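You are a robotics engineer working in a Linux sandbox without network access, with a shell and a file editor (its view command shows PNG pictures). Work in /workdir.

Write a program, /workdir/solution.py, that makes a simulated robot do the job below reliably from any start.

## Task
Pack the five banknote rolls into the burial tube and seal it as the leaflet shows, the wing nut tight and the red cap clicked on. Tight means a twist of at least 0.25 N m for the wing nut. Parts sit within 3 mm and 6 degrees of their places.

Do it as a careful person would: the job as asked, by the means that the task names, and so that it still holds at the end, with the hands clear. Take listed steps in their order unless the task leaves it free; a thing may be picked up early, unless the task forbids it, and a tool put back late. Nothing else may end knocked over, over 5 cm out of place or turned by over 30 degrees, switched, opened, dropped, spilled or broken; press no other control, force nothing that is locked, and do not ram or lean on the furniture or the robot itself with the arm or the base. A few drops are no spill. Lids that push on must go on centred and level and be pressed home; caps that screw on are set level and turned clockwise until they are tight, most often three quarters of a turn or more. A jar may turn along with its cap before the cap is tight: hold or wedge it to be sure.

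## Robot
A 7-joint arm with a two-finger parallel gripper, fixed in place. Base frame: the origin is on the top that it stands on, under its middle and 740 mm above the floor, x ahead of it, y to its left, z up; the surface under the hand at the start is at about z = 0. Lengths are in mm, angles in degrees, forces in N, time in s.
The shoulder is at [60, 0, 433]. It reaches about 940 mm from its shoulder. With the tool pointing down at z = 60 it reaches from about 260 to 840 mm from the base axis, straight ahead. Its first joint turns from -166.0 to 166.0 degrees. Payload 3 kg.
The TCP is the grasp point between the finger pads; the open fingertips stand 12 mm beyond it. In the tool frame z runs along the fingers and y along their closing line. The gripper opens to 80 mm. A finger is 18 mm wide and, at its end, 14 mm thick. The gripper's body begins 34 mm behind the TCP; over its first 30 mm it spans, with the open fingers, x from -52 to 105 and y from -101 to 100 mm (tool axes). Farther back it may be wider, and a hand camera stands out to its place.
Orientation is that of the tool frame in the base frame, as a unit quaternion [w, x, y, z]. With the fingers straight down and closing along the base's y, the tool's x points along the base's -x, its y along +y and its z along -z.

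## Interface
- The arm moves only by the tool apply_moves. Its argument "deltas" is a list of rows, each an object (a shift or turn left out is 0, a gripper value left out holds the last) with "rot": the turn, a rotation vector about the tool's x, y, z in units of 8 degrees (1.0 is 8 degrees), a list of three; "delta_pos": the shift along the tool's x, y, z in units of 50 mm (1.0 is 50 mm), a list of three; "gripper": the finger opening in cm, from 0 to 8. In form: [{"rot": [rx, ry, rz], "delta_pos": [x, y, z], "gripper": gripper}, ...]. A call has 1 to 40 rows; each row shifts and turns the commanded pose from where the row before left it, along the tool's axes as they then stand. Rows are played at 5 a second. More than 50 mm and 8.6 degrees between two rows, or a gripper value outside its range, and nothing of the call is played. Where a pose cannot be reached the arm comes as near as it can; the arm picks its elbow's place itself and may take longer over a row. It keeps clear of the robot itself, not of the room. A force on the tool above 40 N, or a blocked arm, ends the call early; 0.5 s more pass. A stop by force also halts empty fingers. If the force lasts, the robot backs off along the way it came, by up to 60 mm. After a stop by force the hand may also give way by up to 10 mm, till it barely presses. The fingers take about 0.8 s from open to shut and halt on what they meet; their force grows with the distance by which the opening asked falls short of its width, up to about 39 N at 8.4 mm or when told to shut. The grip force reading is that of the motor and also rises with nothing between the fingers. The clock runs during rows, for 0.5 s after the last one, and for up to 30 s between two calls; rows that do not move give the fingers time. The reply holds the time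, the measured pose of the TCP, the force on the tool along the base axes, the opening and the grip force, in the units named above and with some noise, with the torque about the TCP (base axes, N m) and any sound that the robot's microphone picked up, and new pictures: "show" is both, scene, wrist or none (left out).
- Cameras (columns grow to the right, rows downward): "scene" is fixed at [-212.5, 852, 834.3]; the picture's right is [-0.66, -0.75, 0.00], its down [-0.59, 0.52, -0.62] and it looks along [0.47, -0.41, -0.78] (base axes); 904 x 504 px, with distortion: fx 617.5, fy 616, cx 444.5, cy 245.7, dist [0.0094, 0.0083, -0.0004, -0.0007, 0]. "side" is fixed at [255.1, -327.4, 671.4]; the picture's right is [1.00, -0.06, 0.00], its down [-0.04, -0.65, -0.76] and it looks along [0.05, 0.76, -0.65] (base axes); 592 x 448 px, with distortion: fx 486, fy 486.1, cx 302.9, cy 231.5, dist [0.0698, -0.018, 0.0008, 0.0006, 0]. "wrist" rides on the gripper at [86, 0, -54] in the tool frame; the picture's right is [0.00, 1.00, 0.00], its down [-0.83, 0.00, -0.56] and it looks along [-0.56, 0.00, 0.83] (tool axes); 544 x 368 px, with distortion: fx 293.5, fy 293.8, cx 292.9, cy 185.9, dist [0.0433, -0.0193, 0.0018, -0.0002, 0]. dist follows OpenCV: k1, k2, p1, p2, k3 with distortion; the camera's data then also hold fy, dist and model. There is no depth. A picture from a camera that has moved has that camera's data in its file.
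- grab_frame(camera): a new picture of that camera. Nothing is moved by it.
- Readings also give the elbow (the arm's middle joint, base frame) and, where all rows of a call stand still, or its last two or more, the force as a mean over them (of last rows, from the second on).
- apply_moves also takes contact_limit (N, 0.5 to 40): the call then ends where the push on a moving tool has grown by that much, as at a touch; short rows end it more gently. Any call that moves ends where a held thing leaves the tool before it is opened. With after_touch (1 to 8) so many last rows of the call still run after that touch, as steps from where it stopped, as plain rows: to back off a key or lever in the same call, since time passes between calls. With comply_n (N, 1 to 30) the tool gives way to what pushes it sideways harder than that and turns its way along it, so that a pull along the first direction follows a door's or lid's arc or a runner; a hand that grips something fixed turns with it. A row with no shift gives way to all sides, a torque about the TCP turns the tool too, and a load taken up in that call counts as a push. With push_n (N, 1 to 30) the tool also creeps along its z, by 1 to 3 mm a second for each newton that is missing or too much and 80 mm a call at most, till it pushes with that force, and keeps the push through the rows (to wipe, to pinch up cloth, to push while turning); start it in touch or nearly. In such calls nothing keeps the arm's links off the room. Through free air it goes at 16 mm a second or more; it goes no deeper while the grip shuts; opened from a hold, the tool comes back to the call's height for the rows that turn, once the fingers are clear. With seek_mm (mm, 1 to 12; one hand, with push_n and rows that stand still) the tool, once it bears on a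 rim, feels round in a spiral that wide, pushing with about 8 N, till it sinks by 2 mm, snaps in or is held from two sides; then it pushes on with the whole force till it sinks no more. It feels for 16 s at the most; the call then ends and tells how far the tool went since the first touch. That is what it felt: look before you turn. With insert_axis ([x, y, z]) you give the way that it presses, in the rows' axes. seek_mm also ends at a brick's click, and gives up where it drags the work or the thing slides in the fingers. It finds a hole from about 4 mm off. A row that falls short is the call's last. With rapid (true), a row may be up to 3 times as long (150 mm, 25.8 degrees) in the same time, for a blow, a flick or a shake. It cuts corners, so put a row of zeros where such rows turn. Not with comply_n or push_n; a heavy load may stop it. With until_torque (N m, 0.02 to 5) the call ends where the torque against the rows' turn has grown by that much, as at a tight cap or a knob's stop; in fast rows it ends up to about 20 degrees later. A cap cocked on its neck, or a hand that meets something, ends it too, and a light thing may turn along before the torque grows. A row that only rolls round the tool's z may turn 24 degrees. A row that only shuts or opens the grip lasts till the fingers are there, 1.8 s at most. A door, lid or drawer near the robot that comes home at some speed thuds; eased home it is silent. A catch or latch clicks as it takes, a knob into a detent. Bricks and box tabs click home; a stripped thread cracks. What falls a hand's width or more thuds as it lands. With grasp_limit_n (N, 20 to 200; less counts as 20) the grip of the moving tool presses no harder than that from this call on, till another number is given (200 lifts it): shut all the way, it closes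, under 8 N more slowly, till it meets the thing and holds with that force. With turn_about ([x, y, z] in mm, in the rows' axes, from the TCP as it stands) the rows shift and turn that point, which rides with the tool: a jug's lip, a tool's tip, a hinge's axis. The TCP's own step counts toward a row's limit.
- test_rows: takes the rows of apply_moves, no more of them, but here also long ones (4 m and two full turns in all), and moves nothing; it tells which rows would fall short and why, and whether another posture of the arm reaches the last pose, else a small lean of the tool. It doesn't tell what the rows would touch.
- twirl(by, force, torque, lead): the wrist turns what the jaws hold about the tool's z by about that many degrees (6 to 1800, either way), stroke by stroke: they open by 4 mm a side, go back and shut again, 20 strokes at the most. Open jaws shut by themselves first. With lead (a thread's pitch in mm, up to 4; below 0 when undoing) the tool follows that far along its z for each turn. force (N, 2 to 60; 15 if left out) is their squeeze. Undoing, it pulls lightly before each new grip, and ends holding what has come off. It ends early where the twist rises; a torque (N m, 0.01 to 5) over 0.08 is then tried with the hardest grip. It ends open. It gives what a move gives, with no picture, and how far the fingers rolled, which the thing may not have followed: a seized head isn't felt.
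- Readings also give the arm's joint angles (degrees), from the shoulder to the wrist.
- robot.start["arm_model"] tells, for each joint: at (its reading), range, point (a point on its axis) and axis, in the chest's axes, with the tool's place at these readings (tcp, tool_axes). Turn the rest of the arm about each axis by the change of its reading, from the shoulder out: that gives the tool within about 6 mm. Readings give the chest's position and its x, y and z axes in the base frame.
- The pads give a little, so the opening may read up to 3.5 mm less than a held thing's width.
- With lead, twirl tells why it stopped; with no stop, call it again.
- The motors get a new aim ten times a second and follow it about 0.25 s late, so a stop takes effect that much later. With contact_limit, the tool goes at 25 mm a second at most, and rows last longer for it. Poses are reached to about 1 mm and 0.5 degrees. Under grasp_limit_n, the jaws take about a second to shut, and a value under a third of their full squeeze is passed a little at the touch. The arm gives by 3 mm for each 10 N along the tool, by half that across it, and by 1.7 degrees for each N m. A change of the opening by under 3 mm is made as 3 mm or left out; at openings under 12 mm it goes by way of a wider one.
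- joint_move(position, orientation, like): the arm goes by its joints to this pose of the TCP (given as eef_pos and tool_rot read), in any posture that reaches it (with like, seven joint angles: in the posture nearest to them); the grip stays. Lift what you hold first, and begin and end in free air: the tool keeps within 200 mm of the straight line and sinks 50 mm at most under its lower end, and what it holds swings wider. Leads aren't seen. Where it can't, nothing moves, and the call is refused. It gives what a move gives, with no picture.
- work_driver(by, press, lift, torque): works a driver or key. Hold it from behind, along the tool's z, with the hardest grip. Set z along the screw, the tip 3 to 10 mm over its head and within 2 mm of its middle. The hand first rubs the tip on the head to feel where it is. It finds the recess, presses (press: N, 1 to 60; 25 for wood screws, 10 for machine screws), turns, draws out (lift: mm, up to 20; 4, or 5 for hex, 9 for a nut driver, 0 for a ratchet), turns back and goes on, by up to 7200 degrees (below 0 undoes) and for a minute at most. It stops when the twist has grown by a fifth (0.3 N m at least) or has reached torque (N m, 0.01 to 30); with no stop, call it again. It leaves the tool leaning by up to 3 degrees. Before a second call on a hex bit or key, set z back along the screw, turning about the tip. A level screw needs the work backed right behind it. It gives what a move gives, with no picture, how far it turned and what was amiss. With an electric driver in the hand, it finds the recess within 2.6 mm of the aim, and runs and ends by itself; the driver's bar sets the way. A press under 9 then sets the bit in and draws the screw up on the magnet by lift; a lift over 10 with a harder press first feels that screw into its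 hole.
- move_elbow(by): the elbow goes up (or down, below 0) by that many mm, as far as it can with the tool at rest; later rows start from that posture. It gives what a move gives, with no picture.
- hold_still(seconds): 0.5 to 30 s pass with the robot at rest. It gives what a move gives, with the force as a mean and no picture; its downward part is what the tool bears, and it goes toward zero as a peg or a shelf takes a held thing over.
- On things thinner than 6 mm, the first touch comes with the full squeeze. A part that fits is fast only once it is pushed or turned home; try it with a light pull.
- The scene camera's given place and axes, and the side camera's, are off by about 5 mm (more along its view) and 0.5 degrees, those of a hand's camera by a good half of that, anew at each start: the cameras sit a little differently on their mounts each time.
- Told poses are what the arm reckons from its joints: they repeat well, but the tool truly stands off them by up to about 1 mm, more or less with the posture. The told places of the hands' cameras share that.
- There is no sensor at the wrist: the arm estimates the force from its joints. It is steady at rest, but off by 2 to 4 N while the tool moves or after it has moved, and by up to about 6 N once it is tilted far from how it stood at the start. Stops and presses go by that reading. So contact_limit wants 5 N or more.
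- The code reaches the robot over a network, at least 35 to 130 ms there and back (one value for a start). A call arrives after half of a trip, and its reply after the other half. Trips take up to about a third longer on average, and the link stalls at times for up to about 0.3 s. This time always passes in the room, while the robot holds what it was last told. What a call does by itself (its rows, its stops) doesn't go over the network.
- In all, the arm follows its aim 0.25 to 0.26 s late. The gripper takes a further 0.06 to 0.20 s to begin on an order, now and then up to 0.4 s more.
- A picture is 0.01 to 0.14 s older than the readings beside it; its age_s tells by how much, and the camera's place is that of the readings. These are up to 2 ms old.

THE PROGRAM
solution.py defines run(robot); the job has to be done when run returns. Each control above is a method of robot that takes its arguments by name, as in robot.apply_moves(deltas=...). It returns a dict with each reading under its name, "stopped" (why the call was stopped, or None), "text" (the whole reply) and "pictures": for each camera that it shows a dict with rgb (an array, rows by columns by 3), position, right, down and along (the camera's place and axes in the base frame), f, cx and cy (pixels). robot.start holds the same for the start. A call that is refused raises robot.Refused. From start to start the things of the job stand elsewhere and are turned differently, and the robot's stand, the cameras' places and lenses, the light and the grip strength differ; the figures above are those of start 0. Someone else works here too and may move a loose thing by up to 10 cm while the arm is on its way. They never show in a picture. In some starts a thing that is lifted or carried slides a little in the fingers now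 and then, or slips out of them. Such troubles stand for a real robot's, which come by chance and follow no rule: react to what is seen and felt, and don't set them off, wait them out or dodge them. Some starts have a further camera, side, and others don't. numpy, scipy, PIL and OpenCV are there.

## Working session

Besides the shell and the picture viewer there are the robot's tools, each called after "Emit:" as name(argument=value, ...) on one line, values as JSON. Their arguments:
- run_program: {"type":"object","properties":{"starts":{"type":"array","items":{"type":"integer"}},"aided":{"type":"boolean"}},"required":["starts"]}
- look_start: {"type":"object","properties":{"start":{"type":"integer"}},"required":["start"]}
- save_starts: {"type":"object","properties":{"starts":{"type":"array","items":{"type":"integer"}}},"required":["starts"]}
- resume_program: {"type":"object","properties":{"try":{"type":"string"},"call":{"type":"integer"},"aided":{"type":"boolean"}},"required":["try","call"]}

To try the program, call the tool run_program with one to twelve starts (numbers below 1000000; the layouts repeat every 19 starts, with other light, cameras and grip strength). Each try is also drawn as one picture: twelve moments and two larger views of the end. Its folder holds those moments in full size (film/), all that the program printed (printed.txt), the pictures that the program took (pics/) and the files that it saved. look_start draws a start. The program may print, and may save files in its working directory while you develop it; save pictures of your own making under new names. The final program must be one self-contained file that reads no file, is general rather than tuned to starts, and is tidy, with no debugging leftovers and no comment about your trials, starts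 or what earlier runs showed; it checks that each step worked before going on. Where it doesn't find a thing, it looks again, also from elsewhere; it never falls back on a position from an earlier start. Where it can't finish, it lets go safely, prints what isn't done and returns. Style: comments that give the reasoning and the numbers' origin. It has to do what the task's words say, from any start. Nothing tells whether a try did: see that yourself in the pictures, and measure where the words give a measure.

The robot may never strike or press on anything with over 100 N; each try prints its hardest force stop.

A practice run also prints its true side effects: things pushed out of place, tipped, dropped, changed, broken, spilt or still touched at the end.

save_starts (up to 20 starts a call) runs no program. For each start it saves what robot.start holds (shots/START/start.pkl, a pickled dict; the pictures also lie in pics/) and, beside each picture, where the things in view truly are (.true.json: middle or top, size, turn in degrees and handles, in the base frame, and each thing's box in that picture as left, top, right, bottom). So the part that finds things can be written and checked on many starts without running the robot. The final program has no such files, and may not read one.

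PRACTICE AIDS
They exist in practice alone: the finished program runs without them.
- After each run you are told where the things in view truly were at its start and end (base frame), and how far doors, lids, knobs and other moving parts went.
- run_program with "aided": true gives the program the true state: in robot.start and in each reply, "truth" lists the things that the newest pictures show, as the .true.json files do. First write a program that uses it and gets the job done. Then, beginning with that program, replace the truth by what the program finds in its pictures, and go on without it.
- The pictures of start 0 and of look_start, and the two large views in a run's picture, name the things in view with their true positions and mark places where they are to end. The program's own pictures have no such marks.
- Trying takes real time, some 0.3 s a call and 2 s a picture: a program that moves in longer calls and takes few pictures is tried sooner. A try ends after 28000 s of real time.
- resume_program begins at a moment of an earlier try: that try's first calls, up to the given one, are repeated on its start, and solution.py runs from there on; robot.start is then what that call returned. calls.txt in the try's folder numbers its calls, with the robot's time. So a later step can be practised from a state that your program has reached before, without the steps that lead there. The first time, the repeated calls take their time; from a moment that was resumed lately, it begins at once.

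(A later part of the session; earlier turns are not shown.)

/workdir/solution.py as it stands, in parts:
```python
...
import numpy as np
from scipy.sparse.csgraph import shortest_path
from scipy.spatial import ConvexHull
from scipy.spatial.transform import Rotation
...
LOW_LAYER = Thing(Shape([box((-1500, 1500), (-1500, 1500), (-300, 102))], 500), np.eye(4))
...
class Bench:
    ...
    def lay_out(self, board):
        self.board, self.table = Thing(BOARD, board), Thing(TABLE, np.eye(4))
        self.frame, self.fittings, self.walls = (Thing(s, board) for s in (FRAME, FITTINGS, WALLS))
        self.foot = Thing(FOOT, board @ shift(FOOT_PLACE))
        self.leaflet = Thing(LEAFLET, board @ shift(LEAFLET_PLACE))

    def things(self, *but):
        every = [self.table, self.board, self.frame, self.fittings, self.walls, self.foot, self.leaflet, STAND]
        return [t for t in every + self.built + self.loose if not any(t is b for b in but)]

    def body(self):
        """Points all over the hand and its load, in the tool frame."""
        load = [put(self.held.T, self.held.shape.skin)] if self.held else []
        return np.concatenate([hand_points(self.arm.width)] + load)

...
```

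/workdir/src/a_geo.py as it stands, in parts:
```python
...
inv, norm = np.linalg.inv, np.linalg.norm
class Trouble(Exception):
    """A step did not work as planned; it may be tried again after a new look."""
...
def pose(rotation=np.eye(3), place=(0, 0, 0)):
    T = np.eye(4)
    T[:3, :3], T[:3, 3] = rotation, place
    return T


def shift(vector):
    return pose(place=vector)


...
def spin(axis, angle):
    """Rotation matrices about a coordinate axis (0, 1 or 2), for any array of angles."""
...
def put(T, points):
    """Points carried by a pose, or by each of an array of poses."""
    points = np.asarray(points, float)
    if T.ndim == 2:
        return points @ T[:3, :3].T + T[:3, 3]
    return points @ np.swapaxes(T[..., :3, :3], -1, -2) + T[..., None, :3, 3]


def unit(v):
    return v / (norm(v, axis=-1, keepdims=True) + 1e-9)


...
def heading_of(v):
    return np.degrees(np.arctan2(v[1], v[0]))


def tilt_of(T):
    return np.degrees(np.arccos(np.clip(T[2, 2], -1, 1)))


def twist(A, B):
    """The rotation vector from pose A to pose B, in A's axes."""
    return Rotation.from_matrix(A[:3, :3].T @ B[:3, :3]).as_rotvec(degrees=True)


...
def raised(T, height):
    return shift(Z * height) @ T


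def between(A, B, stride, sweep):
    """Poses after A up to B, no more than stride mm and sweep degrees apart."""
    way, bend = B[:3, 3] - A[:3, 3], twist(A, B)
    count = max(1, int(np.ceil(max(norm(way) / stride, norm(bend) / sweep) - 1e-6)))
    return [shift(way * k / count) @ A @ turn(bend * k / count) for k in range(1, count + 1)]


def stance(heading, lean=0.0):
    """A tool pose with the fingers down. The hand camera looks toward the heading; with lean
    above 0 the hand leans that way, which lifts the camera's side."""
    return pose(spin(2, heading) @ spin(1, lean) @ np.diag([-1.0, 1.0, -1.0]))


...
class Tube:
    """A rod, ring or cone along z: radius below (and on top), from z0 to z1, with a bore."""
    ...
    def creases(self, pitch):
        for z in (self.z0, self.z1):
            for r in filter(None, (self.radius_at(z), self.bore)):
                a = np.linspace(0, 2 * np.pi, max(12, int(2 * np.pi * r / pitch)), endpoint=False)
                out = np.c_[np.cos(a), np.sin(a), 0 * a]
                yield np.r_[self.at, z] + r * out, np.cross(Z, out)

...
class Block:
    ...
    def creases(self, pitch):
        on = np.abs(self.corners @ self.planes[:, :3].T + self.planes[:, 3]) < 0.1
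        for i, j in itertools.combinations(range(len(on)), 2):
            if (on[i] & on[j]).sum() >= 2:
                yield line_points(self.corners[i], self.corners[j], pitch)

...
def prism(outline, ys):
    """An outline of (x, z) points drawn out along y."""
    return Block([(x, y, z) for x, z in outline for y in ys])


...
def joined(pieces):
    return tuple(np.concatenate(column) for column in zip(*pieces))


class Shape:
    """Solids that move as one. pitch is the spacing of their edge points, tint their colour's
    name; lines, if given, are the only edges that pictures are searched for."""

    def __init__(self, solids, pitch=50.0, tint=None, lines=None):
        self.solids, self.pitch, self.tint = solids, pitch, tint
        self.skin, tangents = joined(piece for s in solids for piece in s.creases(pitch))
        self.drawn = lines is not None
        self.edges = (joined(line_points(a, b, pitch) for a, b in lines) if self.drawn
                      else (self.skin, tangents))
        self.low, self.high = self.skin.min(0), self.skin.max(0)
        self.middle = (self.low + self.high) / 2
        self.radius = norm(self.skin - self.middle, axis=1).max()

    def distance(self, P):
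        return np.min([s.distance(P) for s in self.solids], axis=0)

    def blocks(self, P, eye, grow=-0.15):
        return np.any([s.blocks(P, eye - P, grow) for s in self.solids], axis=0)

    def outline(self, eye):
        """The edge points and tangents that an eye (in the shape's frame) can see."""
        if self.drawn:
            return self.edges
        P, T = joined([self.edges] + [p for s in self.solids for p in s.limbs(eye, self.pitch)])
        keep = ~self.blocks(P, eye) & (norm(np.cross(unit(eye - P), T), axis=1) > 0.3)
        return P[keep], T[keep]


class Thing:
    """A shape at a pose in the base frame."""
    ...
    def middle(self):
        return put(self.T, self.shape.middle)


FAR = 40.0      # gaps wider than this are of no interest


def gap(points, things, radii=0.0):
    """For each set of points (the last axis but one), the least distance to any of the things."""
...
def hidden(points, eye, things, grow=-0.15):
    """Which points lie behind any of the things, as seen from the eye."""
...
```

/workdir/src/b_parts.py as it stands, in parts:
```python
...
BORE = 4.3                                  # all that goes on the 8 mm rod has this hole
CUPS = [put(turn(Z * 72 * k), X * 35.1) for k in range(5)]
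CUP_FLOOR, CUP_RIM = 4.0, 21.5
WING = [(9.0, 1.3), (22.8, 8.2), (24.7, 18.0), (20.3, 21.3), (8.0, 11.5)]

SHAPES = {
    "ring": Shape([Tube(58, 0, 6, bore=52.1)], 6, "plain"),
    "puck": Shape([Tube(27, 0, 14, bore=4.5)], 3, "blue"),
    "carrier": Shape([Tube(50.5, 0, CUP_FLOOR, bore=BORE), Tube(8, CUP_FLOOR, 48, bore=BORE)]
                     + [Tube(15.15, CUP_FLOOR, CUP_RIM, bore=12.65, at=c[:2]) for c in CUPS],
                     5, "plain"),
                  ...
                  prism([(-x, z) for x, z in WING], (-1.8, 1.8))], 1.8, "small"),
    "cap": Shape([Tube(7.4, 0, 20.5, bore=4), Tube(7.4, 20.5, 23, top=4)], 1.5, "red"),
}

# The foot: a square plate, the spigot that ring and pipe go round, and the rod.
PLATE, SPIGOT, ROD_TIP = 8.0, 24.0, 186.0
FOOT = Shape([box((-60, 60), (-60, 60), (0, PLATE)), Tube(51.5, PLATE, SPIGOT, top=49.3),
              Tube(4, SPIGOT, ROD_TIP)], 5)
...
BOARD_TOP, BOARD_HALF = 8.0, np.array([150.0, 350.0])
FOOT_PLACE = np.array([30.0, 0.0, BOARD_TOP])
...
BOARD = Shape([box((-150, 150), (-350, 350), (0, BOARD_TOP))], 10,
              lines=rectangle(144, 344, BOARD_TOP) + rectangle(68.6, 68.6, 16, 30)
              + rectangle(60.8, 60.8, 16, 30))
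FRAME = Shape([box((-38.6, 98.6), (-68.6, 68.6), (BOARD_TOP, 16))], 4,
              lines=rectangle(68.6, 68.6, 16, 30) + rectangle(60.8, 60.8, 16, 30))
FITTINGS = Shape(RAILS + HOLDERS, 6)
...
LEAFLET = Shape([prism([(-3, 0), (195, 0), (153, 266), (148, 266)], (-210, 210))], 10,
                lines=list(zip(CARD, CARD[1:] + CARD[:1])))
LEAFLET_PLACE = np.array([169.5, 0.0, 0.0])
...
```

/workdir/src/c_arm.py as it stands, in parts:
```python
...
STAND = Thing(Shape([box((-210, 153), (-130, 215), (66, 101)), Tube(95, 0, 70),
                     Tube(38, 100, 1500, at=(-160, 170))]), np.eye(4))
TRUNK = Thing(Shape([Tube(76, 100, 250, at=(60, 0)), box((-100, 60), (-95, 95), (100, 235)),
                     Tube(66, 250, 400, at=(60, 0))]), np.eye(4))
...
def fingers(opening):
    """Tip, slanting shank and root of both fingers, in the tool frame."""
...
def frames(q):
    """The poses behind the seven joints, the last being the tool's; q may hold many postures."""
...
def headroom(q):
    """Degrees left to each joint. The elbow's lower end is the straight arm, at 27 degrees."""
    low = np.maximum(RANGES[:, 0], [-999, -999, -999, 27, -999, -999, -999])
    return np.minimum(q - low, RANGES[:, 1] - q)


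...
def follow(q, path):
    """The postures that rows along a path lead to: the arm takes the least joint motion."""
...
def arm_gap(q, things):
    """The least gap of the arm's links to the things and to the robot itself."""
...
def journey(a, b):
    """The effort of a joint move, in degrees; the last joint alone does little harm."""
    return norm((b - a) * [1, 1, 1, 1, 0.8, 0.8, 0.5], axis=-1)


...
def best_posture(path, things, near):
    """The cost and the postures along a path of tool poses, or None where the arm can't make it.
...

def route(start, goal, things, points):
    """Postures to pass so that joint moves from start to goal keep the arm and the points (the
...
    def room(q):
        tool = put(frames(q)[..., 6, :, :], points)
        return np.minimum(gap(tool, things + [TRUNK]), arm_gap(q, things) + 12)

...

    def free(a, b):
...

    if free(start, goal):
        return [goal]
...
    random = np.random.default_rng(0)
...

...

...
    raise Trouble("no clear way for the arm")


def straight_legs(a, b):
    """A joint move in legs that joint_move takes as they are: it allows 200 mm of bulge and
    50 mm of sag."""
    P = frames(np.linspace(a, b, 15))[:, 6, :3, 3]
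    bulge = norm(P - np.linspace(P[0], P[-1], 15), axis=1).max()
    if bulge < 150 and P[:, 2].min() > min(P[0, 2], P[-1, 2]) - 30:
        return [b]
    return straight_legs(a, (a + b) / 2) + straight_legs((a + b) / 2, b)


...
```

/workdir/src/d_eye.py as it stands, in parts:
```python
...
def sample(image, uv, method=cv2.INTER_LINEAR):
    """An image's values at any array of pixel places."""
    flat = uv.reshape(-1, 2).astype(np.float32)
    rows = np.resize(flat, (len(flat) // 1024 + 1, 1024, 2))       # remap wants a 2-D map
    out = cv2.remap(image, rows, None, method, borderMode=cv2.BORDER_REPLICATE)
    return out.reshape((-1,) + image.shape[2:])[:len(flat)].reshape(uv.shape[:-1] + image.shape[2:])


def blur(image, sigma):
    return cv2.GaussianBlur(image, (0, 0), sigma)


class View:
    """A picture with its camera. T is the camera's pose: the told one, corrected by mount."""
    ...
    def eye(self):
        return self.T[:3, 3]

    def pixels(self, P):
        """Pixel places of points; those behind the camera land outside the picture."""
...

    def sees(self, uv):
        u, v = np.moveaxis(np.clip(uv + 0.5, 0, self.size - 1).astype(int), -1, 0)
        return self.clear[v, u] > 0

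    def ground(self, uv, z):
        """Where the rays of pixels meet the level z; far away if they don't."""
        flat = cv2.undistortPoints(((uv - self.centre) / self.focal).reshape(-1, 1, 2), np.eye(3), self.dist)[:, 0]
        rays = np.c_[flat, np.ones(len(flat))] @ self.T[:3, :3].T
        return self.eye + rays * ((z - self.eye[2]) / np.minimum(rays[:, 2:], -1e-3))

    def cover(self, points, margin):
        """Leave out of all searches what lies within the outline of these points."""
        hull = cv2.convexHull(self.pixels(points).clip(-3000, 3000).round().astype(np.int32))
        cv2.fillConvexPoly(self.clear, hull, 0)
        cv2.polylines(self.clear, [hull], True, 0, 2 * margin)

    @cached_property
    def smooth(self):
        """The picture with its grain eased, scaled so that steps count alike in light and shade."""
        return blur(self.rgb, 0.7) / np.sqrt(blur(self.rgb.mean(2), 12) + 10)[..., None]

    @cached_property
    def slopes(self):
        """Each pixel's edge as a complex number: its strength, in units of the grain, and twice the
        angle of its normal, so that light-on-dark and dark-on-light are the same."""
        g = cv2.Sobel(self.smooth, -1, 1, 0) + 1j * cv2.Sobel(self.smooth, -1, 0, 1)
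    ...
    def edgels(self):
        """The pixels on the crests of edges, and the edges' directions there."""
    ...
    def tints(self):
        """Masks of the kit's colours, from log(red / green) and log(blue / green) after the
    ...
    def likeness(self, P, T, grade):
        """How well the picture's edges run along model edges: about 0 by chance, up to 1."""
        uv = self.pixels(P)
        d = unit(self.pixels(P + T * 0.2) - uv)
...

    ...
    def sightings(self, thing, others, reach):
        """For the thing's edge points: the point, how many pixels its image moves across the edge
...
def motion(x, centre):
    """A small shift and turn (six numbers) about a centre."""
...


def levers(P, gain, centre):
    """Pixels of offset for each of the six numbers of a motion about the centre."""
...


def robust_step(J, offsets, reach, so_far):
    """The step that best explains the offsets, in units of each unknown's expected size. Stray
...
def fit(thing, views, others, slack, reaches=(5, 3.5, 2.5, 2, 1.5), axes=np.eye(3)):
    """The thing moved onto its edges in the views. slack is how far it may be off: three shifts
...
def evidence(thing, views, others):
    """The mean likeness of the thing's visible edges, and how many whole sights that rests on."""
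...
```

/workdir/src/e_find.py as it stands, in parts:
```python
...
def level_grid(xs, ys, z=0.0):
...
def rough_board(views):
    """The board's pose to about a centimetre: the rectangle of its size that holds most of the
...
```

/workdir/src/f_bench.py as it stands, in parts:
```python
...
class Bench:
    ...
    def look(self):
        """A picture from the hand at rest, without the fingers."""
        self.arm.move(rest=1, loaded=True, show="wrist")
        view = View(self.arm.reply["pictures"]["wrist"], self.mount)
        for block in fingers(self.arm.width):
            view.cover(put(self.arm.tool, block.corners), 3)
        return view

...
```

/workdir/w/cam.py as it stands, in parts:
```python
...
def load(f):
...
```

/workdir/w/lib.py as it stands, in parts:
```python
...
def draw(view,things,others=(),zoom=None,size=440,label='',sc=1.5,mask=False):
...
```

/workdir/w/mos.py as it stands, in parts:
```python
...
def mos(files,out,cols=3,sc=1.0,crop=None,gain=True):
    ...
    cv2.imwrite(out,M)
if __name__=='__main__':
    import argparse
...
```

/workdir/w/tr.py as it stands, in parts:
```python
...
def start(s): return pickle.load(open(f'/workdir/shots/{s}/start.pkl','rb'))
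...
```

```bash
cd /workdir; ls -la --time-style=full-iso runs/006_*/printed.txt runs/006_start3/ solution.py | cut -c30-; python3 - <<'E'
s=open('src/c_arm.py').read()
a=s.index('def route('); b=s.index('def straight_legs')
s=s[:a]+'''def route(start, goal, things, points):
    """Postures to pass so that joint moves from start to goal keep the arm and the points (the
    hand and its load, in the tool frame) clear: straight, or by way of one or two postures out of
    a cloud that lies above the straight way."""
    def room(q):
        tool = put(frames(q)[..., 6, :, :], points)
        return np.minimum(gap(tool, things + [TRUNK]), arm_gap(q, things) + 12)

    margin = min(22.0, room(np.array([start, goal])).min() - 2)

    def free(a, b):
        way = np.linspace(a, b, int(np.abs(b - a).max() / 2.5) + 2)
        return all(room(part).min() >= margin for part in (way[::6], way))

    if free(start, goal):
        return [goal]
    cloud = np.concatenate([follow(q[None], between(T, raised(T, 280), 20, 10))[0, 2::3]
                            for q in np.linspace(start, goal, 5) for T in [frames(q)[6]]])
    random = np.random.default_rng(0)
    for spread in (0, 12, 25, 40):
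        stops = np.repeat(cloud, 3, axis=0) + random.normal(0, spread, (3 * len(cloud), 7)) if spread else cloud
        stops = stops[(headroom(stops).min(1) > 4) & (room(stops) > margin)]
        firsts, lasts = ([i for i, q in enumerate(stops) if free(end, q)] for end in (start, goal))

        def length(pair):       # each stop costs time too
            a, b = stops[list(pair)]
            return journey(start, a) + journey(a, b) + journey(b, goal) + 25 * (pair[0] != pair[1])

        for i, j in sorted(itertools.product(firsts, lasts), key=length)[:60]:
            if i == j or free(stops[i], stops[j]):
                return [stops[i], goal] if i == j else [stops[i], stops[j], goal]
    raise Trouble("no clear way for the arm")


'''+s[b:]
open('src/c_arm.py','w').write(s)
s=open('src/a_geo.py').read().replace("from scipy.sparse.csgraph import shortest_path\n","")
open('src/a_geo.py','w').write(s)
E
cat > w/t4.py <<'E'
exec(open('/workdir/w/lib.py').read())
import tr
class R: start=tr.start(3)
b=Bench(R); b.lay_out(shift([318,50,0]))
q0=np.array([43.2, 43.6, -1.5, 95.7, -17.8, 70.8, -22.7])
for h,l,p in ((0,34,[300,-297,150]),(120,0,[400,-297,150]),(180,-40,[450,-297,190])):
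    t=time.time(); c,Q=best_posture([shift(p)@stance(h,l)],b.things(),q0); t1=time.time()
    print(Q[-1],route(q0,Q[-1],b.things()+[LOW_LAYER],b.body()[::3]),t1-t,time.time()-t1)
E
python3 w/t4.py
```

```text
8 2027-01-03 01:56:02.014448909 +0000 runs/006_start3/printed.txt
7 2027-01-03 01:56:06.898906605 +0000 runs/006_start5/printed.txt
6 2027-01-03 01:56:34.890907628 +0000 runs/006_start7/printed.txt
8 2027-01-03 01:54:58.823962166 +0000 solution.py



096 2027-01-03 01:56:08.710906671 +0000 .
096 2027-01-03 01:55:26.858905142 +0000 ..
391 1970-01-01 00:00:00.000000000 +0000 calls.txt
096 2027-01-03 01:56:08.694906671 +0000 film
183 1970-01-01 00:00:00.000000000 +0000 film.png
544 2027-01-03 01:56:02.016279689 +0000 log.pkl
096 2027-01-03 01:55:57.229479624 +0000 pics
008 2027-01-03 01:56:02.014448909 +0000 printed.txt
138 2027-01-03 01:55:26.474542668 +0000 solution.py
[-40.55  20.02  -2.66 140.24 -28.92  49.64 -18.5 ] [array([ 44.77,  37.65,   6.27,  97.91, -24.  ,  78.44,  -8.  ]), array([ 14.46,   3.02,   8.31, 127.85, -28.97,  79.35, -36.76]), array([-40.55,  20.02,  -2.66, 140.24, -28.92,  49.64, -18.5 ])] 0.0032176971435546875 0.39778637886047363
[ -41.33   19.03    0.16  145.42   -0.19   15.55 -161.  ] [array([ 42.05,  27.89,  12.34, 104.99,  -0.6 ,  85.34, -54.65]), array([ -26.6 ,  -12.76,    0.12,  141.93,    8.73,   51.21, -164.68]), array([ -41.33,   19.03,    0.16,  145.42,   -0.19,   15.55, -161.  ])] 0.002573728561401367 0.4344930648803711
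[ -38.39   31.85    8.57  111.25  -23.86   75.23 -195.5 ] [array([ 14.84, -30.83,  15.15, 109.99,  -4.11, 124.68, -63.52]), array([ -28.85,   19.82,    0.58,  124.04,  -33.77,   72.89, -142.27]), array([ -38.39,   31.85,    8.57,  111.25,  -23.86,   75.23, -195.5 ])] 0.0028998851776123047 0.593120813369751
```

```bash
cd /workdir; python3 w/mos.py $(ls runs/006_start7/pics/*_wrist.png | tail -n +2) -c 4 -s 0.72
```

```text
(no output)
```

View /workdir/w/m.png

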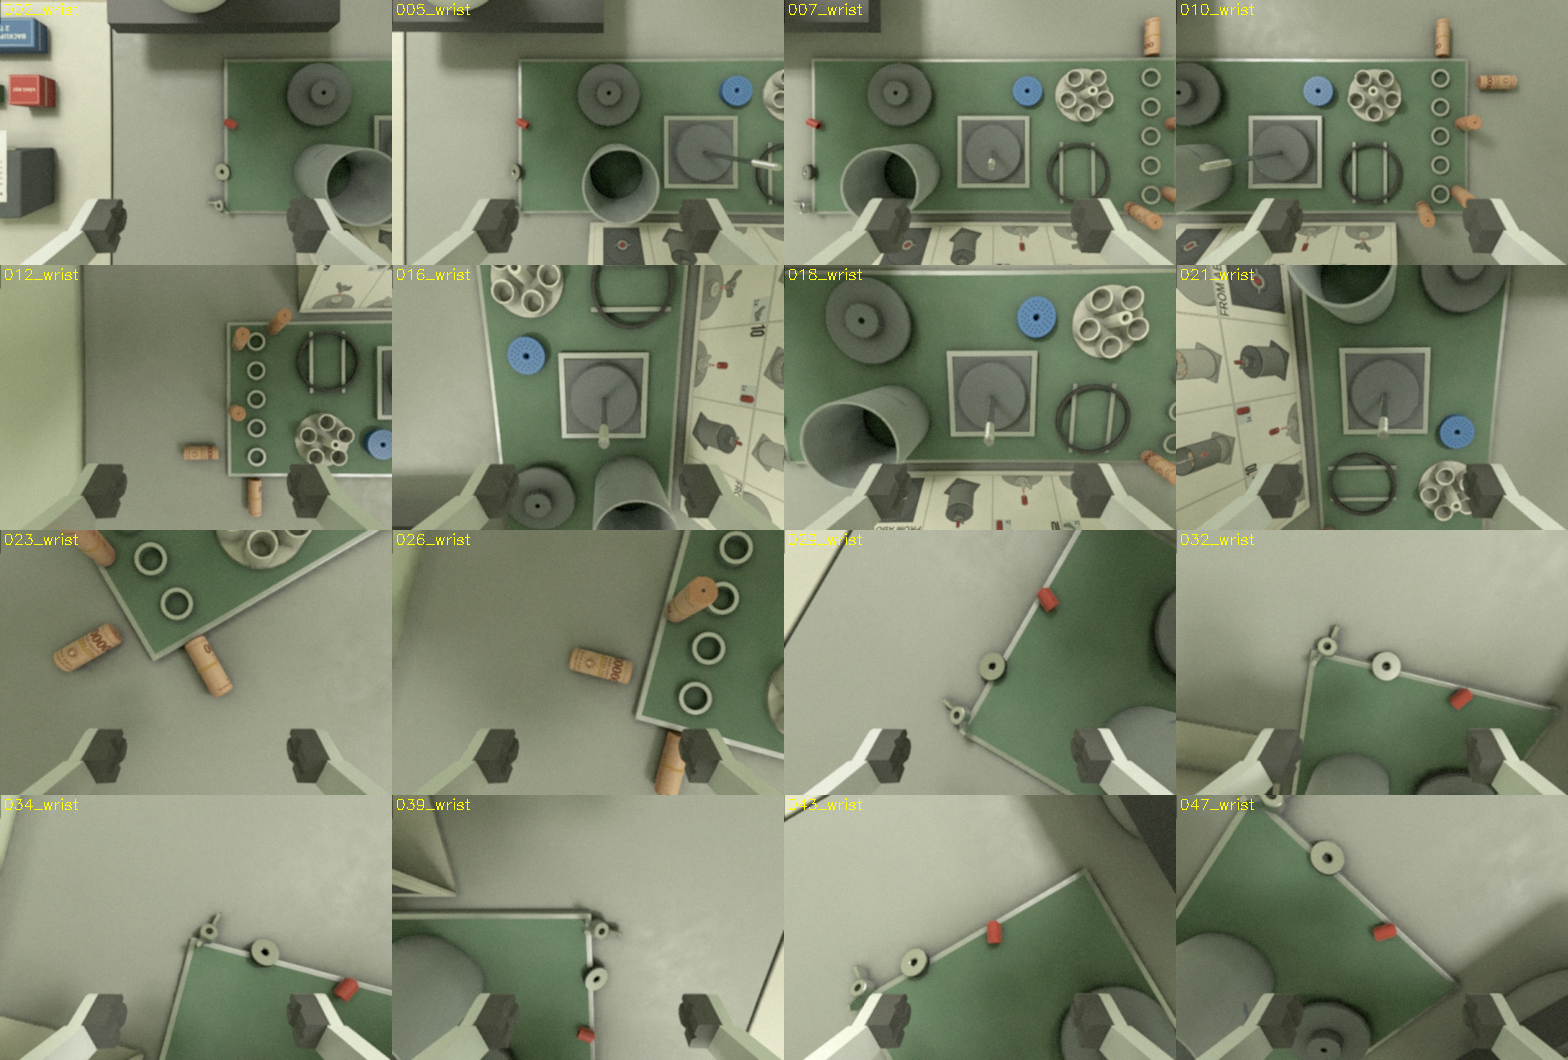

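```bash
cd /workdir; cat >> src/e_find.py <<'E'

def best_matches(shape, poses, views, others, count=1):
    """Of many poses close together, those whose edges lie best on the views' edges. All creases
    count, hidden or not, which is quick and good enough to choose where a fit should start."""
    P, T = shape.edges
    every = max(1, len(P) // 90)
    P, T = put(poses, P[::every]), T[::every] @ np.swapaxes(poses[:, :3, :3], 1, 2)
    middle = P.mean((0, 1))[None]
    merit = np.zeros(len(poses))
    for view in views:
        if shape.drawn or not hidden(middle, view.eye, others)[0]:
            merit += view.likeness(P, T, "coarse")[0].mean(1)
    return [Thing(shape, T) for T in poses[np.argsort(-merit)[:count]]]


def scatter(T, xs, ys, yaws=(0,)):
    """Poses round T, shifted and turned in its own plane."""
    return np.array([T @ pose(spin(2, a), (x, y, 0)) for a in yaws for x in xs for y in ys])


def calibrate(views, board, others):
    """The true mount of the hand camera and the pose of the board, fitted together to the board's
    fixed edges in views from different sides. Returns both and the edges' median miss in pixels."""
    # What is told is off by about 3 mm and 0.3 degrees for the camera, and the arm adds its own
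    # error of under a millimetre to each view. The board lies flat on the table.
    slack = np.r_[[3, 3, 3, 0.4, 0.4, 0.4], [20, 20, 0.5, 0.05, 0.05, 3], [0.3, 0.3, 0.3, 0.03, 0.03, 0.03] * len(views)]
    total = np.zeros(len(slack))
    for reach in (7, 5, 4, 3, 2.5, 2, 1.5, 1.5):
        x = (total * slack).reshape(-1, 6)
        mount, place = motion(x[0], 0 * Z), motion(x[1], board[:3, 3]) @ board
        marks = [Thing(BOARD, place), Thing(FITTINGS, place), Thing(FOOT, place @ shift(FOOT_PLACE))]
        rows = []
        for k, view in enumerate(views):
            view.T = view.told @ mount @ motion(x[2 + k], 0 * Z)
            P, gain, offsets = joined(view.sightings(m, others + [o for o in marks if o is not m], reach) for m in marks)
            J = np.zeros((len(P), len(slack) // 6, 6))
            J[:, 0] = J[:, 2 + k] = -levers(P, gain, view.eye) @ np.kron(np.eye(2), view.T[:3, :3])
            J[:, 1] = levers(P, gain, place[:3, 3])
            rows.append((J.reshape(len(P), -1) * slack, offsets))
        J, offsets = joined(rows)
        total += robust_step(J, offsets, reach, total)
    for view in views:
        view.T = view.told @ mount
    return mount, place, np.median(np.abs(offsets))

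E
cat > w/t5.py <<'E'
exec(open('/workdir/w/lib.py').read())
def load_log(run,s):
    d=pickle.load(open(f'/workdir/runs/{run:03d}_start{s}/log.pkl','rb'))
    for e in d['log']:
        v=View(e['pic']); v.tag=e['tag']
        for block in fingers(e['width']): v.cover(put(e['tool'],block.corners),3)
        e['view']=v
    return d
if __name__=='__main__':
  for s in (3,5,7):
    d=load_log(6,s); V=[e['view'] for e in d['log']]; t=time.time()
    B=rough_board(V[:5]); r=np.arange(-21,22,3)
    B1=best_matches(BOARD,scatter(B,r,r,np.arange(-3,3.1,.75)),V[:5],[])[0].T
    print(B[:3,3],B1[:3,3],time.time()-t)
    for W in (V[:5],V[:8],V[5:8],V):
        t=time.time(); m,P,miss=calibrate(W,B1,[STAND]); print(s,len(W),m[:3,3],twist(np.eye(4),m),P[:3,3],twist(np.eye(4),P),round(miss,2),round(time.time()-t,1))
  marks=[Thing(BOARD,P),Thing(FITTINGS,P),Thing(FOOT,P@shift(FOOT_PLACE))]
  mos([draw(V[k],marks,sc=1.45) for k in (3,4,6,8)],'/workdir/w/m.png',2,gain=False)
E
python3 w/t5.py
```

```text
[316.  44.   0.] [316.  47.   0.] 0.6602637767791748
3 5 [ 0.1  -0.1  -0.62] [-0.2   0.04 -0.06] [318.3   47.74  -0.02] [0.   0.   0.03] 0.21 0.3
3 8 [ 2.05 -0.25 -0.64] [-0.2   0.06 -0.05] [318.13  49.98  -0.03] [-0.01 -0.01  0.03] 0.23 0.6
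3 3 [ 1.94 -0.06 -0.66] [-0.17  0.07 -0.01] [318.14  50.12  -0.02] [-0.03 -0.02  0.  ] 0.28 0.2
3 9 [ 2.07 -0.47 -0.57] [-0.2   0.06 -0.07] [317.95  50.05  -0.12] [-0.01 -0.    0.05] 0.22 0.6
[ 228. -228.    0.] [ 230.12 -225.88    0.  ] 0.7737257480621338
5 5 [ 0.07  0.67 -5.47] [ 0.22 -0.26  0.06] [ 227.9  -225.44   -0.17] [  0.01  -0.01 -44.96] 0.27 0.3
5 8 [-0.72 -0.43 -4.91] [ 0.17 -0.24  0.05] [ 227.1  -224.86   -0.61] [ -0.02  -0.08 -44.94] 0.3 0.5
5 3 [-0.86  0.37 -5.09] [ 0.22 -0.28 -0.05] [ 227.25 -224.34   -0.18] [ -0.08  -0.09 -44.85] 0.33 0.2
5 10 [-0.23 -0.33 -4.92] [ 0.12 -0.23  0.11] [ 227.71 -225.01   -0.47] [ -0.03  -0.12 -45.01] 0.31 0.6
[316. 396.   0.] [319. 399.   0.] 0.6937541961669922
7 5 [ 2.15 -1.3  -0.91] [ 0.06 -0.14  0.07] [318.29 400.36  -0.03] [ 0.1  -0.    0.04] 0.3 0.4
7 8 [ 2.21 -1.33 -0.84] [ 0.07 -0.15  0.07] [318.23 400.42  -0.04] [ 0.07 -0.04  0.03] 0.31 0.6
7 3 [ 2.08 -0.96 -0.67] [ 0.14 -0.13 -0.07] [318.2  400.39  -0.01] [-0.01 -0.04  0.18] 0.33 0.2
7 16 [ 1.66 -1.25  0.49] [ 0.09 -0.13  0.07] [318.29 400.06  -1.24] [ 0.12 -0.03  0.04] 0.31 1.0
```

View /workdir/w/m.png

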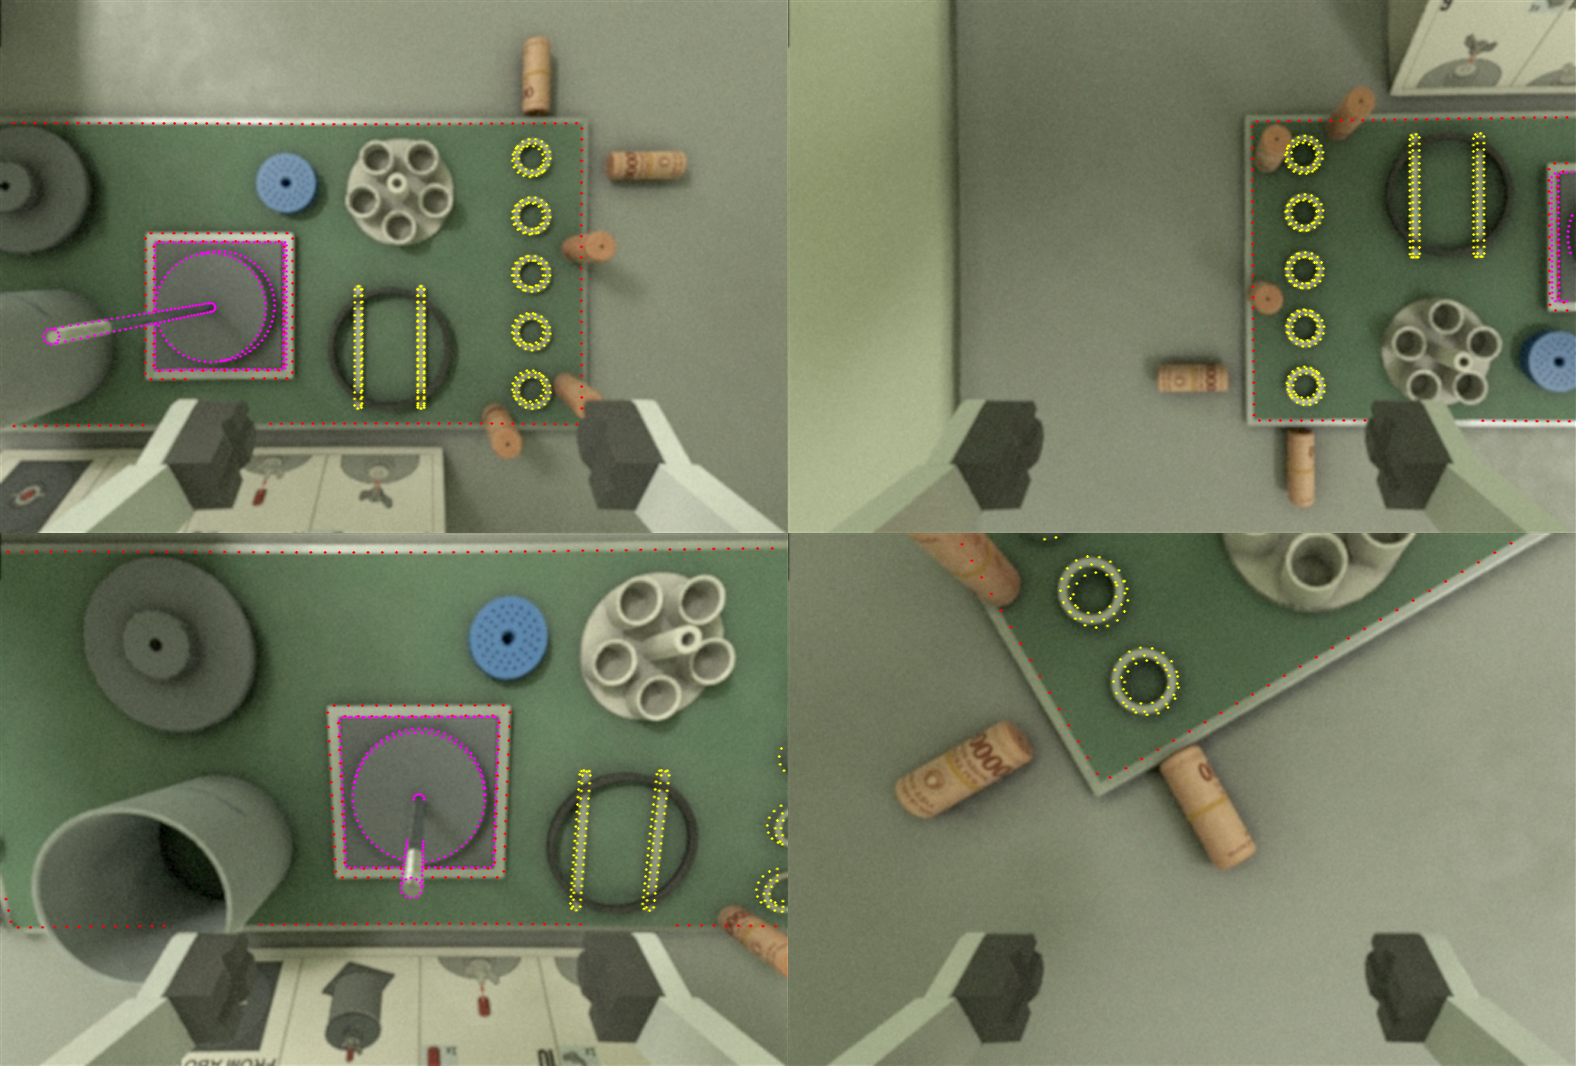

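```bash
cd /workdir; python3 - <<'E'
s=open('src/a_geo.py').read()
s=s.replace('''    """Solids that move as one. pitch is the spacing of their edge points, tint their colour's
    name; lines, if given, are the only edges that pictures are searched for."""

    def __init__(self, solids, pitch=50.0, tint=None, lines=None):
        self.solids, self.pitch, self.tint = solids, pitch, tint
''','''    """Solids that move as one. pitch is the spacing of their edge points, tint their colour;
    lines, if given, are the only edges that pictures are searched for."""

    def __init__(self, solids, pitch=50.0, name=None, tint=None, lines=None):
        self.solids, self.pitch, self.name, self.tint = solids, pitch, name, tint
''')
s=s.replace('''        return put(self.T, self.shape.middle)
''','''        return put(self.T, self.shape.middle)

    @property
    def skin(self):
        return put(self.T, self.shape.skin)
''')
open('src/a_geo.py','w').write(s)
s=open('src/b_parts.py').read()
a=s.index('SHAPES = {'); b=s.index('# The foot:')
s=s[:a]+'''SHAPES = {shape.name: shape for shape in (
    Shape([Tube(58, 0, 6, bore=52.1)], 6, "ring"),
    Shape([Tube(27, 0, 14, bore=4.5)], 3, "puck", "blue"),
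    Shape([Tube(50.5, 0, CUP_FLOOR, bore=BORE), Tube(8, CUP_FLOOR, 48, bore=BORE)]
          + [Tube(15.15, CUP_FLOOR, CUP_RIM, bore=12.65, at=c[:2]) for c in CUPS], 5, "carrier"),
    Shape([Tube(11.9, 0, 65, bore=1.55)], 2.5, "roll", "orange"),
    Shape([Tube(55.2, 0, 110, bore=52.1)], 6, "pipe"),
    Shape([Tube(51.5, 0, 10, bore=BORE), Tube(57.8, 10, 16, bore=BORE), Tube(20.5, 16, 31.5, bore=BORE)], 4, "lid"),
    Shape([Tube(15, 0, 9, bore=4.4)], 2, "washer"),
    Shape([Tube(9.5, 0, 13, bore=4.2, top=8.2), prism(WING, (-1.8, 1.8)),
           prism([(-x, z) for x, z in WING], (-1.8, 1.8))], 1.8, "nut"),
    Shape([Tube(7.4, 0, 19, bore=4), Tube(7.4, 19, 20.5), Tube(7.4, 20.5, 23, top=4)], 1.5, "cap", "red"))}

'''+s[b:]
s=s.replace("Tube(7.4, 0, 19, bore=4), Tube(7.4, 19, 20.5), Tube(7.4, 20.5, 23, top=4)","Tube(7.4, 0, 20.5, bore=4), Tube(7.4, 20.5, 23, top=4)")
open('src/b_parts.py','w').write(s)
s=open('src/d_eye.py').read()
a=s.index('    def cover('); b=s.index('    @cached_property\n    def smooth')
s=s[:a]+'''    def without(self, bodies, margin):
        """The mask of clear pixels, less the outlines of these sets of points and a margin."""
        mask = self.clear.copy()
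        for points in bodies:
            points = points[(points - self.eye) @ self.T[:3, 2] > 5]
            if len(points):
                hull = cv2.convexHull(self.pixels(points).clip(-3000, 3000).round().astype(np.int32))
                cv2.fillConvexPoly(mask, hull, 0)
                cv2.polylines(mask, [hull], True, 0, 2 * margin)
        return mask

'''+s[b:]
s=s.replace('''    def sees(self, uv):
        u, v = np.moveaxis(np.clip(uv + 0.5, 0, self.size - 1).astype(int), -1, 0)
        return self.clear[v, u] > 0
''','''    def sees(self, uv, mask=None):
        u, v = np.moveaxis(np.clip(uv + 0.5, 0, self.size - 1).astype(int), -1, 0)
        return (self.clear if mask is None else mask)[v, u] > 0
''')
s=s.replace('''        flat = cv2.undistortPoints(((uv''','''        if not len(uv):
            return np.zeros((0, 3))
        flat = cv2.undistortPoints(((uv''')
open('src/d_eye.py','w').write(s)
s=open('src/f_bench.py').read()
s=s.replace('''        for block in fingers(self.arm.width):
            view.cover(put(self.arm.tool, block.corners), 3)
''','''        view.clear = view.without([put(self.arm.tool, block.corners) for block in fingers(self.arm.width)], 2)
''')
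open('src/f_bench.py','w').write(s)
s=open('w/t5.py').read()
s=s.replace("for block in fingers(e['width']): v.cover(put(e['tool'],block.corners),3)","v.clear=v.without([put(e['tool'],block.corners) for block in fingers(e['width'])],2)")
open('w/t5.py','w').write(s)
E
cat >> src/e_find.py <<'E'

def tipped(tilt, toward=90):
    """The turn that tips z by so many degrees toward a heading."""
    return spin(2, toward) @ spin(1, tilt) @ spin(2, -toward)


def turned(attitudes, step, period=360):
    return [spin(2, yaw) @ R for R in attitudes for yaw in range(0, period, step)]


# The ways each part can rest: flat, propped on the board's edge (up to about 30 degrees), on its
# side, and for the nut also on its wing tips and the rim of its hub.
UPRIGHT = [np.eye(3)]
ATTITUDES = {"carrier": turned(UPRIGHT, 8, 72), "roll": UPRIGHT + turned([tipped(90)], 10, 180),
             "washer": UPRIGHT + turned([tipped(25)], 45), "cap": UPRIGHT + turned([tipped(90)], 15),
             "nut": turned(UPRIGHT + [tipped(27, toward) for toward in range(0, 360, 45)], 12, 180)
             + turned([tipped(90), tipped(126)], 12)}

# Circles (height, radius) on the tops of the grey parts.
CIRCLES = {"ring": [(6, 58), (6, 52)], "pipe": [(110, 55), (110, 52)], "lid": [(16, 58), (31.5, 20.5)],
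           "carrier": [(4, 50.5), (48, 8)], "washer": [(9, 15), (9, 4.4)]}


class Region:
    """The part of the table that a search covers, in cells of 2 mm: a rectangle round pose T."""
    CELL = 2.0

    def __init__(self, T, half_x, half_y):
        self.T, self.half = T, np.array([half_x, half_y])
        self.grid = put(T, level_grid(*(np.arange(-h, h, self.CELL) for h in self.half)))

    def count(self, P, weights, spread):
        """The weights summed near each cell."""
        cells = ((put(inv(self.T), P)[:, :2] + self.half) / self.CELL).round().astype(int)
        inside = ((cells >= 0) & (cells < self.grid.shape[1::-1])).all(1)
        sums = np.zeros(self.grid.shape[:2])
        np.add.at(sums, (cells[inside, 1], cells[inside, 0]), weights[inside])
        return blur(sums, spread / self.CELL)

    def peaks(self, merit, count):
        top = (merit == cv2.dilate(merit, np.ones((9, 9)))) & (merit > max(0.15 * merit.max(), 1e-6))
        return self.grid[top][np.argsort(-merit[top])[:count]]


def clues(shape, views, masks, region, levels):
    """Places worth a closer search: patches of the part's colour, middles of its circles, or for
    the nut, spots where edges of many directions meet. masks leave out what is known already."""
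    if shape.tint:
        places = []
        for height in {"roll": (12, 55)}.get(shape.name, (8,)):
            colour = sights = 0.5
            for view, mask in zip(views, masks):
                uv = view.pixels(region.grid + Z * (height + np.mean(levels)))
                seen = view.sees(uv, mask)
                colour, sights = colour + seen * sample(view.tints[shape.tint], uv), sights + seen
            merit = blur((colour - 0.5) / sights, (8 if shape.name == "roll" else shape.radius / 2) / region.CELL)
            places += list(region.peaks(merit * (merit > 0.1), 5))
        return places
    merits = []
    for level in levels:
        merit = 0
        for (view, mask), (height, radius) in itertools.product(zip(views, masks), CIRCLES.get(shape.name, [(10, 0)])):
            uv, along = (a[view.sees(view.edgels[0], mask)] for a in view.edgels)
            P = view.ground(uv, level + height)
            step = view.ground(uv + along, level + height) - P
            length, out = np.minimum(norm(step, axis=1), 3), np.cross(Z, unit(step))
            if radius:
                merit += sum(region.count(P + side * radius * out, length / radius ** 0.5, 2.5) for side in (1, -1))
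            else:
                doubled = (out[:, 0] + 1j * out[:, 1]) ** 2
                merit += region.count(P, length, 7) - np.hypot(*(region.count(P, length * part, 7)
                                                                 for part in (doubled.real, doubled.imag)))
        merits.append(merit)
    return list(region.peaks(np.max(merits, axis=0), 6))


def colouring(thing, views, others):
    """The share of the thing's body that shows its colour."""
    inside = thing.middle + 0.7 * (thing.skin - thing.middle)
    shown = [sample(view.tints[thing.shape.tint], uv)[view.sees(uv) & ~hidden(inside, view.eye, others, 1.5)]
             for view in views for uv in [view.pixels(inside)]]
    return sum(s.sum() for s in shown) / (sum(len(s) for s in shown) + 1)


def merit_of(thing, views, others):
    """How surely the views show the thing there: its edges, and its colour if it has one."""
    return evidence(thing, views, others)[0] * (colouring(thing, views, others) ** 2 if thing.shape.tint else 1)


def pose_near(shape, place, level, views, others, spread=6):
    """The best fit of a shape that rests at about this place, whichever way up, and its merit."""
    offsets = level_grid(*[np.linspace(-spread, spread, 5)] * 2).reshape(-1, 3)
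    poses = np.array([pose(R, (place - R @ shape.middle + offset) * [1, 1, 0] + Z * (level - lowest))
                      for R in ATTITUDES.get(shape.name, UPRIGHT) for lowest in [(shape.skin @ R[2]).min()]
                      for offset in offsets])
    small = shape.radius < 30
    slack = [6, 6, 3] + [12 if small else 4] * 2 + [15]
    views = [view for view in views if view.sees(view.pixels(place + Z * level))] or views
    fits = [fit(thing, views, others, slack, (3, 2.5, 2, 1.5) if small else (5, 3.5, 2.5, 1.5))
            for thing in best_matches(shape, poses, views, others, 4 if small else 1)]
    return max(((merit_of(thing, views, others), thing) for thing in fits), key=lambda f: f[0])

E
python3 - <<'E'
s=open('/workdir/src/e_find.py').read()
s=s.replace('''    return [Thing(shape, T) for T in poses[np.argsort(-merit)[:count]]]
''','''    chosen = []
    while len(chosen) < count and np.isfinite(merit.max()):
        chosen.append(Thing(shape, poses[merit.argmax()]))
        merit[(poses[:, :3, :3] * chosen[-1].T[:3, :3]).sum((1, 2)) > 2.85] = -np.inf      # within 22 degrees
    return chosen
''')
open('/workdir/src/e_find.py','w').write(s)
E
cat > w/t6.py <<'E'
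exec(open('/workdir/w/t5.py').read().split("if __name__")[0])
import tr
NM={'ring':'ring','puck':'puck','carrier':'carrier','roll':'roll','pipe':'pipe','lid':'lid','washer':'washer','nut':'nut','cap':'cap'}
def true_of(d,name): return [t for t in d['truth'] if t['name'].split()[-1]==name]
def err(d,th):
    T=true_of(d,th.shape.name)
    if not T: return '?'
    t=min(T,key=lambda t:norm(t['centre']-th.middle)); return f"d{(th.middle-t['centre']).round(1)} tilt {tilt_of(th.T):.0f}/{t['tilt']} yaw {heading_of(th.T[:,0]):.0f},{heading_of(th.T[:,2]):.0f}/{t['yaw']:.0f}"
def setup(run,s):
    d=load_log(run,s); V=[e['view'] for e in d['log']]; n=sum(v.tag=='survey' for v in V); k=n+sum(v.tag=='foot' for v in V)
    B=rough_board(V[:n]); r=np.arange(-21,22,3)
    B1=best_matches(BOARD,scatter(B,r,r,np.arange(-3,3.1,.75)),V[:n],[])[0].T
    m,P,miss=calibrate(V[:k],B1,[STAND])
    for v in V: v.T=v.told@m
    return d,V,k,P
if __name__=='__main__':
  for s in map(int,sys.argv[2:]):
    d,V,k,P=setup(int(sys.argv[1]),s); W=V[:k]; print('==',s)
    fixed=[Thing(FOOT,P@shift(FOOT_PLACE)),Thing(LEAFLET,P@shift(LEAFLET_PLACE)),STAND]; known=[]; region=Region(P,300,540)
    for name in ['pipe','lid','carrier','ring','puck']+['roll']*6+['cap','washer','nut']:
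        t=time.time(); sh=SHAPES[name]
        bodies=[x.skin for x in fixed+known]
        if name in('nut','washer'): bodies+=[put(P,np.concatenate([c[0] for c in so.creases(20)])) for so in FITTINGS.solids+FRAME.solids]
        masks=[v.without(bodies,3) for v in W]
        C=clues(sh,W,masks,region,(14,8) if name=='ring' else (8,0)); t1=time.time()
        F=[]
        for c in C:
            on=(np.abs(put(inv(P),c)[:2])<BOARD_HALF).all()
            m,th=pose_near(sh,c,8*on+3*(name=='ring'),W,fixed+known)
            if gap(th.middle[None],known)>5: F.append((m,th))
        F.sort(key=lambda f:-f[0]); 
        if not F: print(name,'none'); continue
        m,th=F[0]; rest=[f[0] for f in F if norm(f[1].middle-th.middle)>15]
        print(f'{name:8s}{m:.2f} next {max(rest,default=0):.2f}',err(d,th),f'{t1-t:.1f}+{time.time()-t1:.1f}s')
        if m>.15: known.append(th)
E
python3 w/t6.py 6 3 5 7
```

```text
== 3
pipe    0.65 next 0.00 d[ 0.4  0.  -0.3] tilt 0/0 yaw 0,50/-90 0.3+0.1s
lid     0.55 next 0.28 d[-0.2 -0.5 -0.1] tilt 1/0 yaw -0,-112/-90 0.2+0.5s
carrier 0.56 next 0.10 d[ 0.   0.1 -0. ] tilt 0/0 yaw 0,37/-90 0.2+0.7s
ring    0.41 next 0.17 d[-0.4 -0.2 -0.2] tilt 1/0 yaw -0,-148/-90 0.2+0.4s
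puck    0.34 next 0.00 d[ 0.   0.  -0.1] tilt 2/0 yaw 0,11/-41 0.2+0.1s
roll    0.52 next 0.50 d[-0.1 -0.  -1. ] tilt 0/0 yaw 0,-77/-90 0.2+0.4s
roll    0.50 next 0.47 d[ 0.   0.4 -1.6] tilt 1/0 yaw -0,-100/-147 0.2+0.4s
roll    0.47 next 0.44 d[-0.1 -0.  -1. ] tilt 0/0 yaw 0,-68/44 0.2+0.3s
roll    0.44 next 0.01 d[-0.1 -0.  -1.2] tilt 0/0 yaw 0,-122/57 0.2+0.3s
roll    0.01 next 0.00 d[-48.8 -23.9   5.3] tilt 101/90 yaw 129,-141/90 0.2+0.2s
roll    0.01 next 0.00 d[-48.8 -23.9   5.3] tilt 101/90 yaw 129,-141/90 0.2+0.2s
cap     0.12 next 0.00 d[ 5.6  2.4 -2.2] tilt 92/90 yaw -160,-70/170 0.1+0.1s
washer  0.51 next 0.20 d[-0.   0.  -0.3] tilt 2/0 yaw -1,20/-118 0.1+0.8s
nut     0.26 next 0.19 d[0.2 0.3 0.3] tilt 124/126 yaw -168,-79/13 0.2+2.5s
== 5
pipe    0.57 next 0.00 d[ 3.1 -0.8 -1.2] tilt 0/0 yaw 0,31/38 0.2+0.1s
lid     0.61 next 0.28 d[ 1.7 -1.7 -1.4] tilt 0/0 yaw -0,-152/-135 0.2+0.4s
carrier 0.53 next 0.10 d[ 2.6 -0.1 -1.3] tilt 0/0 yaw 27,-32/-135 0.2+0.7s
ring    0.41 next 0.16 d[ 2.7 -0.8 -1.8] tilt 1/0 yaw 0,174/-135 0.2+0.3s
puck    0.47 next 0.00 d[ 2.2 -0.1 -1.7] tilt 1/0 yaw 0,-62/-139 0.1+0.1s
roll    0.54 next 0.47 d[ 3.  -0.1 -2.4] tilt 1/0 yaw 0,-151/-118 0.2+0.4s
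roll    0.47 next 0.46 d[ 2.6  0.4 -2.3] tilt 0/0 yaw -0,33/-39 0.2+0.3s
roll    0.46 next 0.28 d[ 2.3 -0.  -1.3] tilt 1/0 yaw -0,-168/40 0.2+0.3s
roll    0.28 next 0.01 d[ 3.5  0.3 -1.9] tilt 86/90 yaw 50,140/-131 0.1+0.2s
roll    0.01 next 0.00 d[-14.    1.4  -3.9] tilt 90/90 yaw 32,122/136 0.2+0.1s
roll    0.01 next 0.00 d[-14.    1.4  -3.9] tilt 90/90 yaw 32,122/136 0.2+0.1s
cap     0.44 next 0.00 d[ 4.5  0.  -2.5] tilt 96/90 yaw -63,27/-154 0.1+0.2s
washer  0.46 next 0.22 d[ 1.  -2.2  0.6] tilt 10/18 yaw -138,-79/60 0.2+1.1s
nut     0.29 next 0.23 d[ 2.7 -1.1 -1.4] tilt 1/0 yaw 125,23/125 0.2+2.5s
== 7
pipe    0.59 next 0.00 d[ 0.4  0.5 -0.1] tilt 0/0 yaw -0,-55/-90 0.2+0.1s
lid     0.53 next 0.27 d[ 0.3  0.4 -0.3] tilt 1/0 yaw 0,131/-90 0.2+0.4s
carrier 0.49 next 0.12 d[0.1 0.4 0.7] tilt 0/0 yaw 0,-41/-90 0.2+0.8s
ring    0.39 next 0.21 d[-0.1  0.3 -0.1] tilt 1/0 yaw 0,-121/-90 0.2+0.4s
puck    0.42 next 0.00 d[-0.   0.6 -0.2] tilt 2/0 yaw -0,-2/-40 0.1+0.1s
roll    0.49 next 0.47 d[-0.4  1.  -0.7] tilt 2/0 yaw 0,-85/123 0.2+0.4s
roll    0.47 next 0.38 d[-0.3  0.4  0. ] tilt 1/0 yaw -0,-154/-3 0.2+0.3s
roll    0.38 next 0.19 d[ 0.3  0.4 -0.9] tilt 90/90 yaw 0,90/0 0.1+0.2s
roll    0.19 next 0.01 d[1.3 0.9 0. ] tilt 89/90 yaw 89,179/-91 0.1+0.2s
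roll    0.01 next 0.00 d[  5.7 -11.  -19.1] tilt 80/0 yaw 169,-101/170 0.1+0.1s
roll    0.01 next 0.00 d[  5.7 -11.  -19.1] tilt 80/0 yaw 169,-101/170 0.2+0.1s
cap     0.34 next 0.00 d[ 1.2  2.3 -1.2] tilt 96/90 yaw -29,61/-101 0.1+0.2s
washer  0.39 next 0.16 d[ 0.2  0.4 -0.2] tilt 28/30 yaw -180,-88/30 0.1+1.2s
nut     0.17 next 0.17 d[ 1.4 -0.1 -0.7] tilt 24/31 yaw 62,157/-110 0.2+2.0s
```

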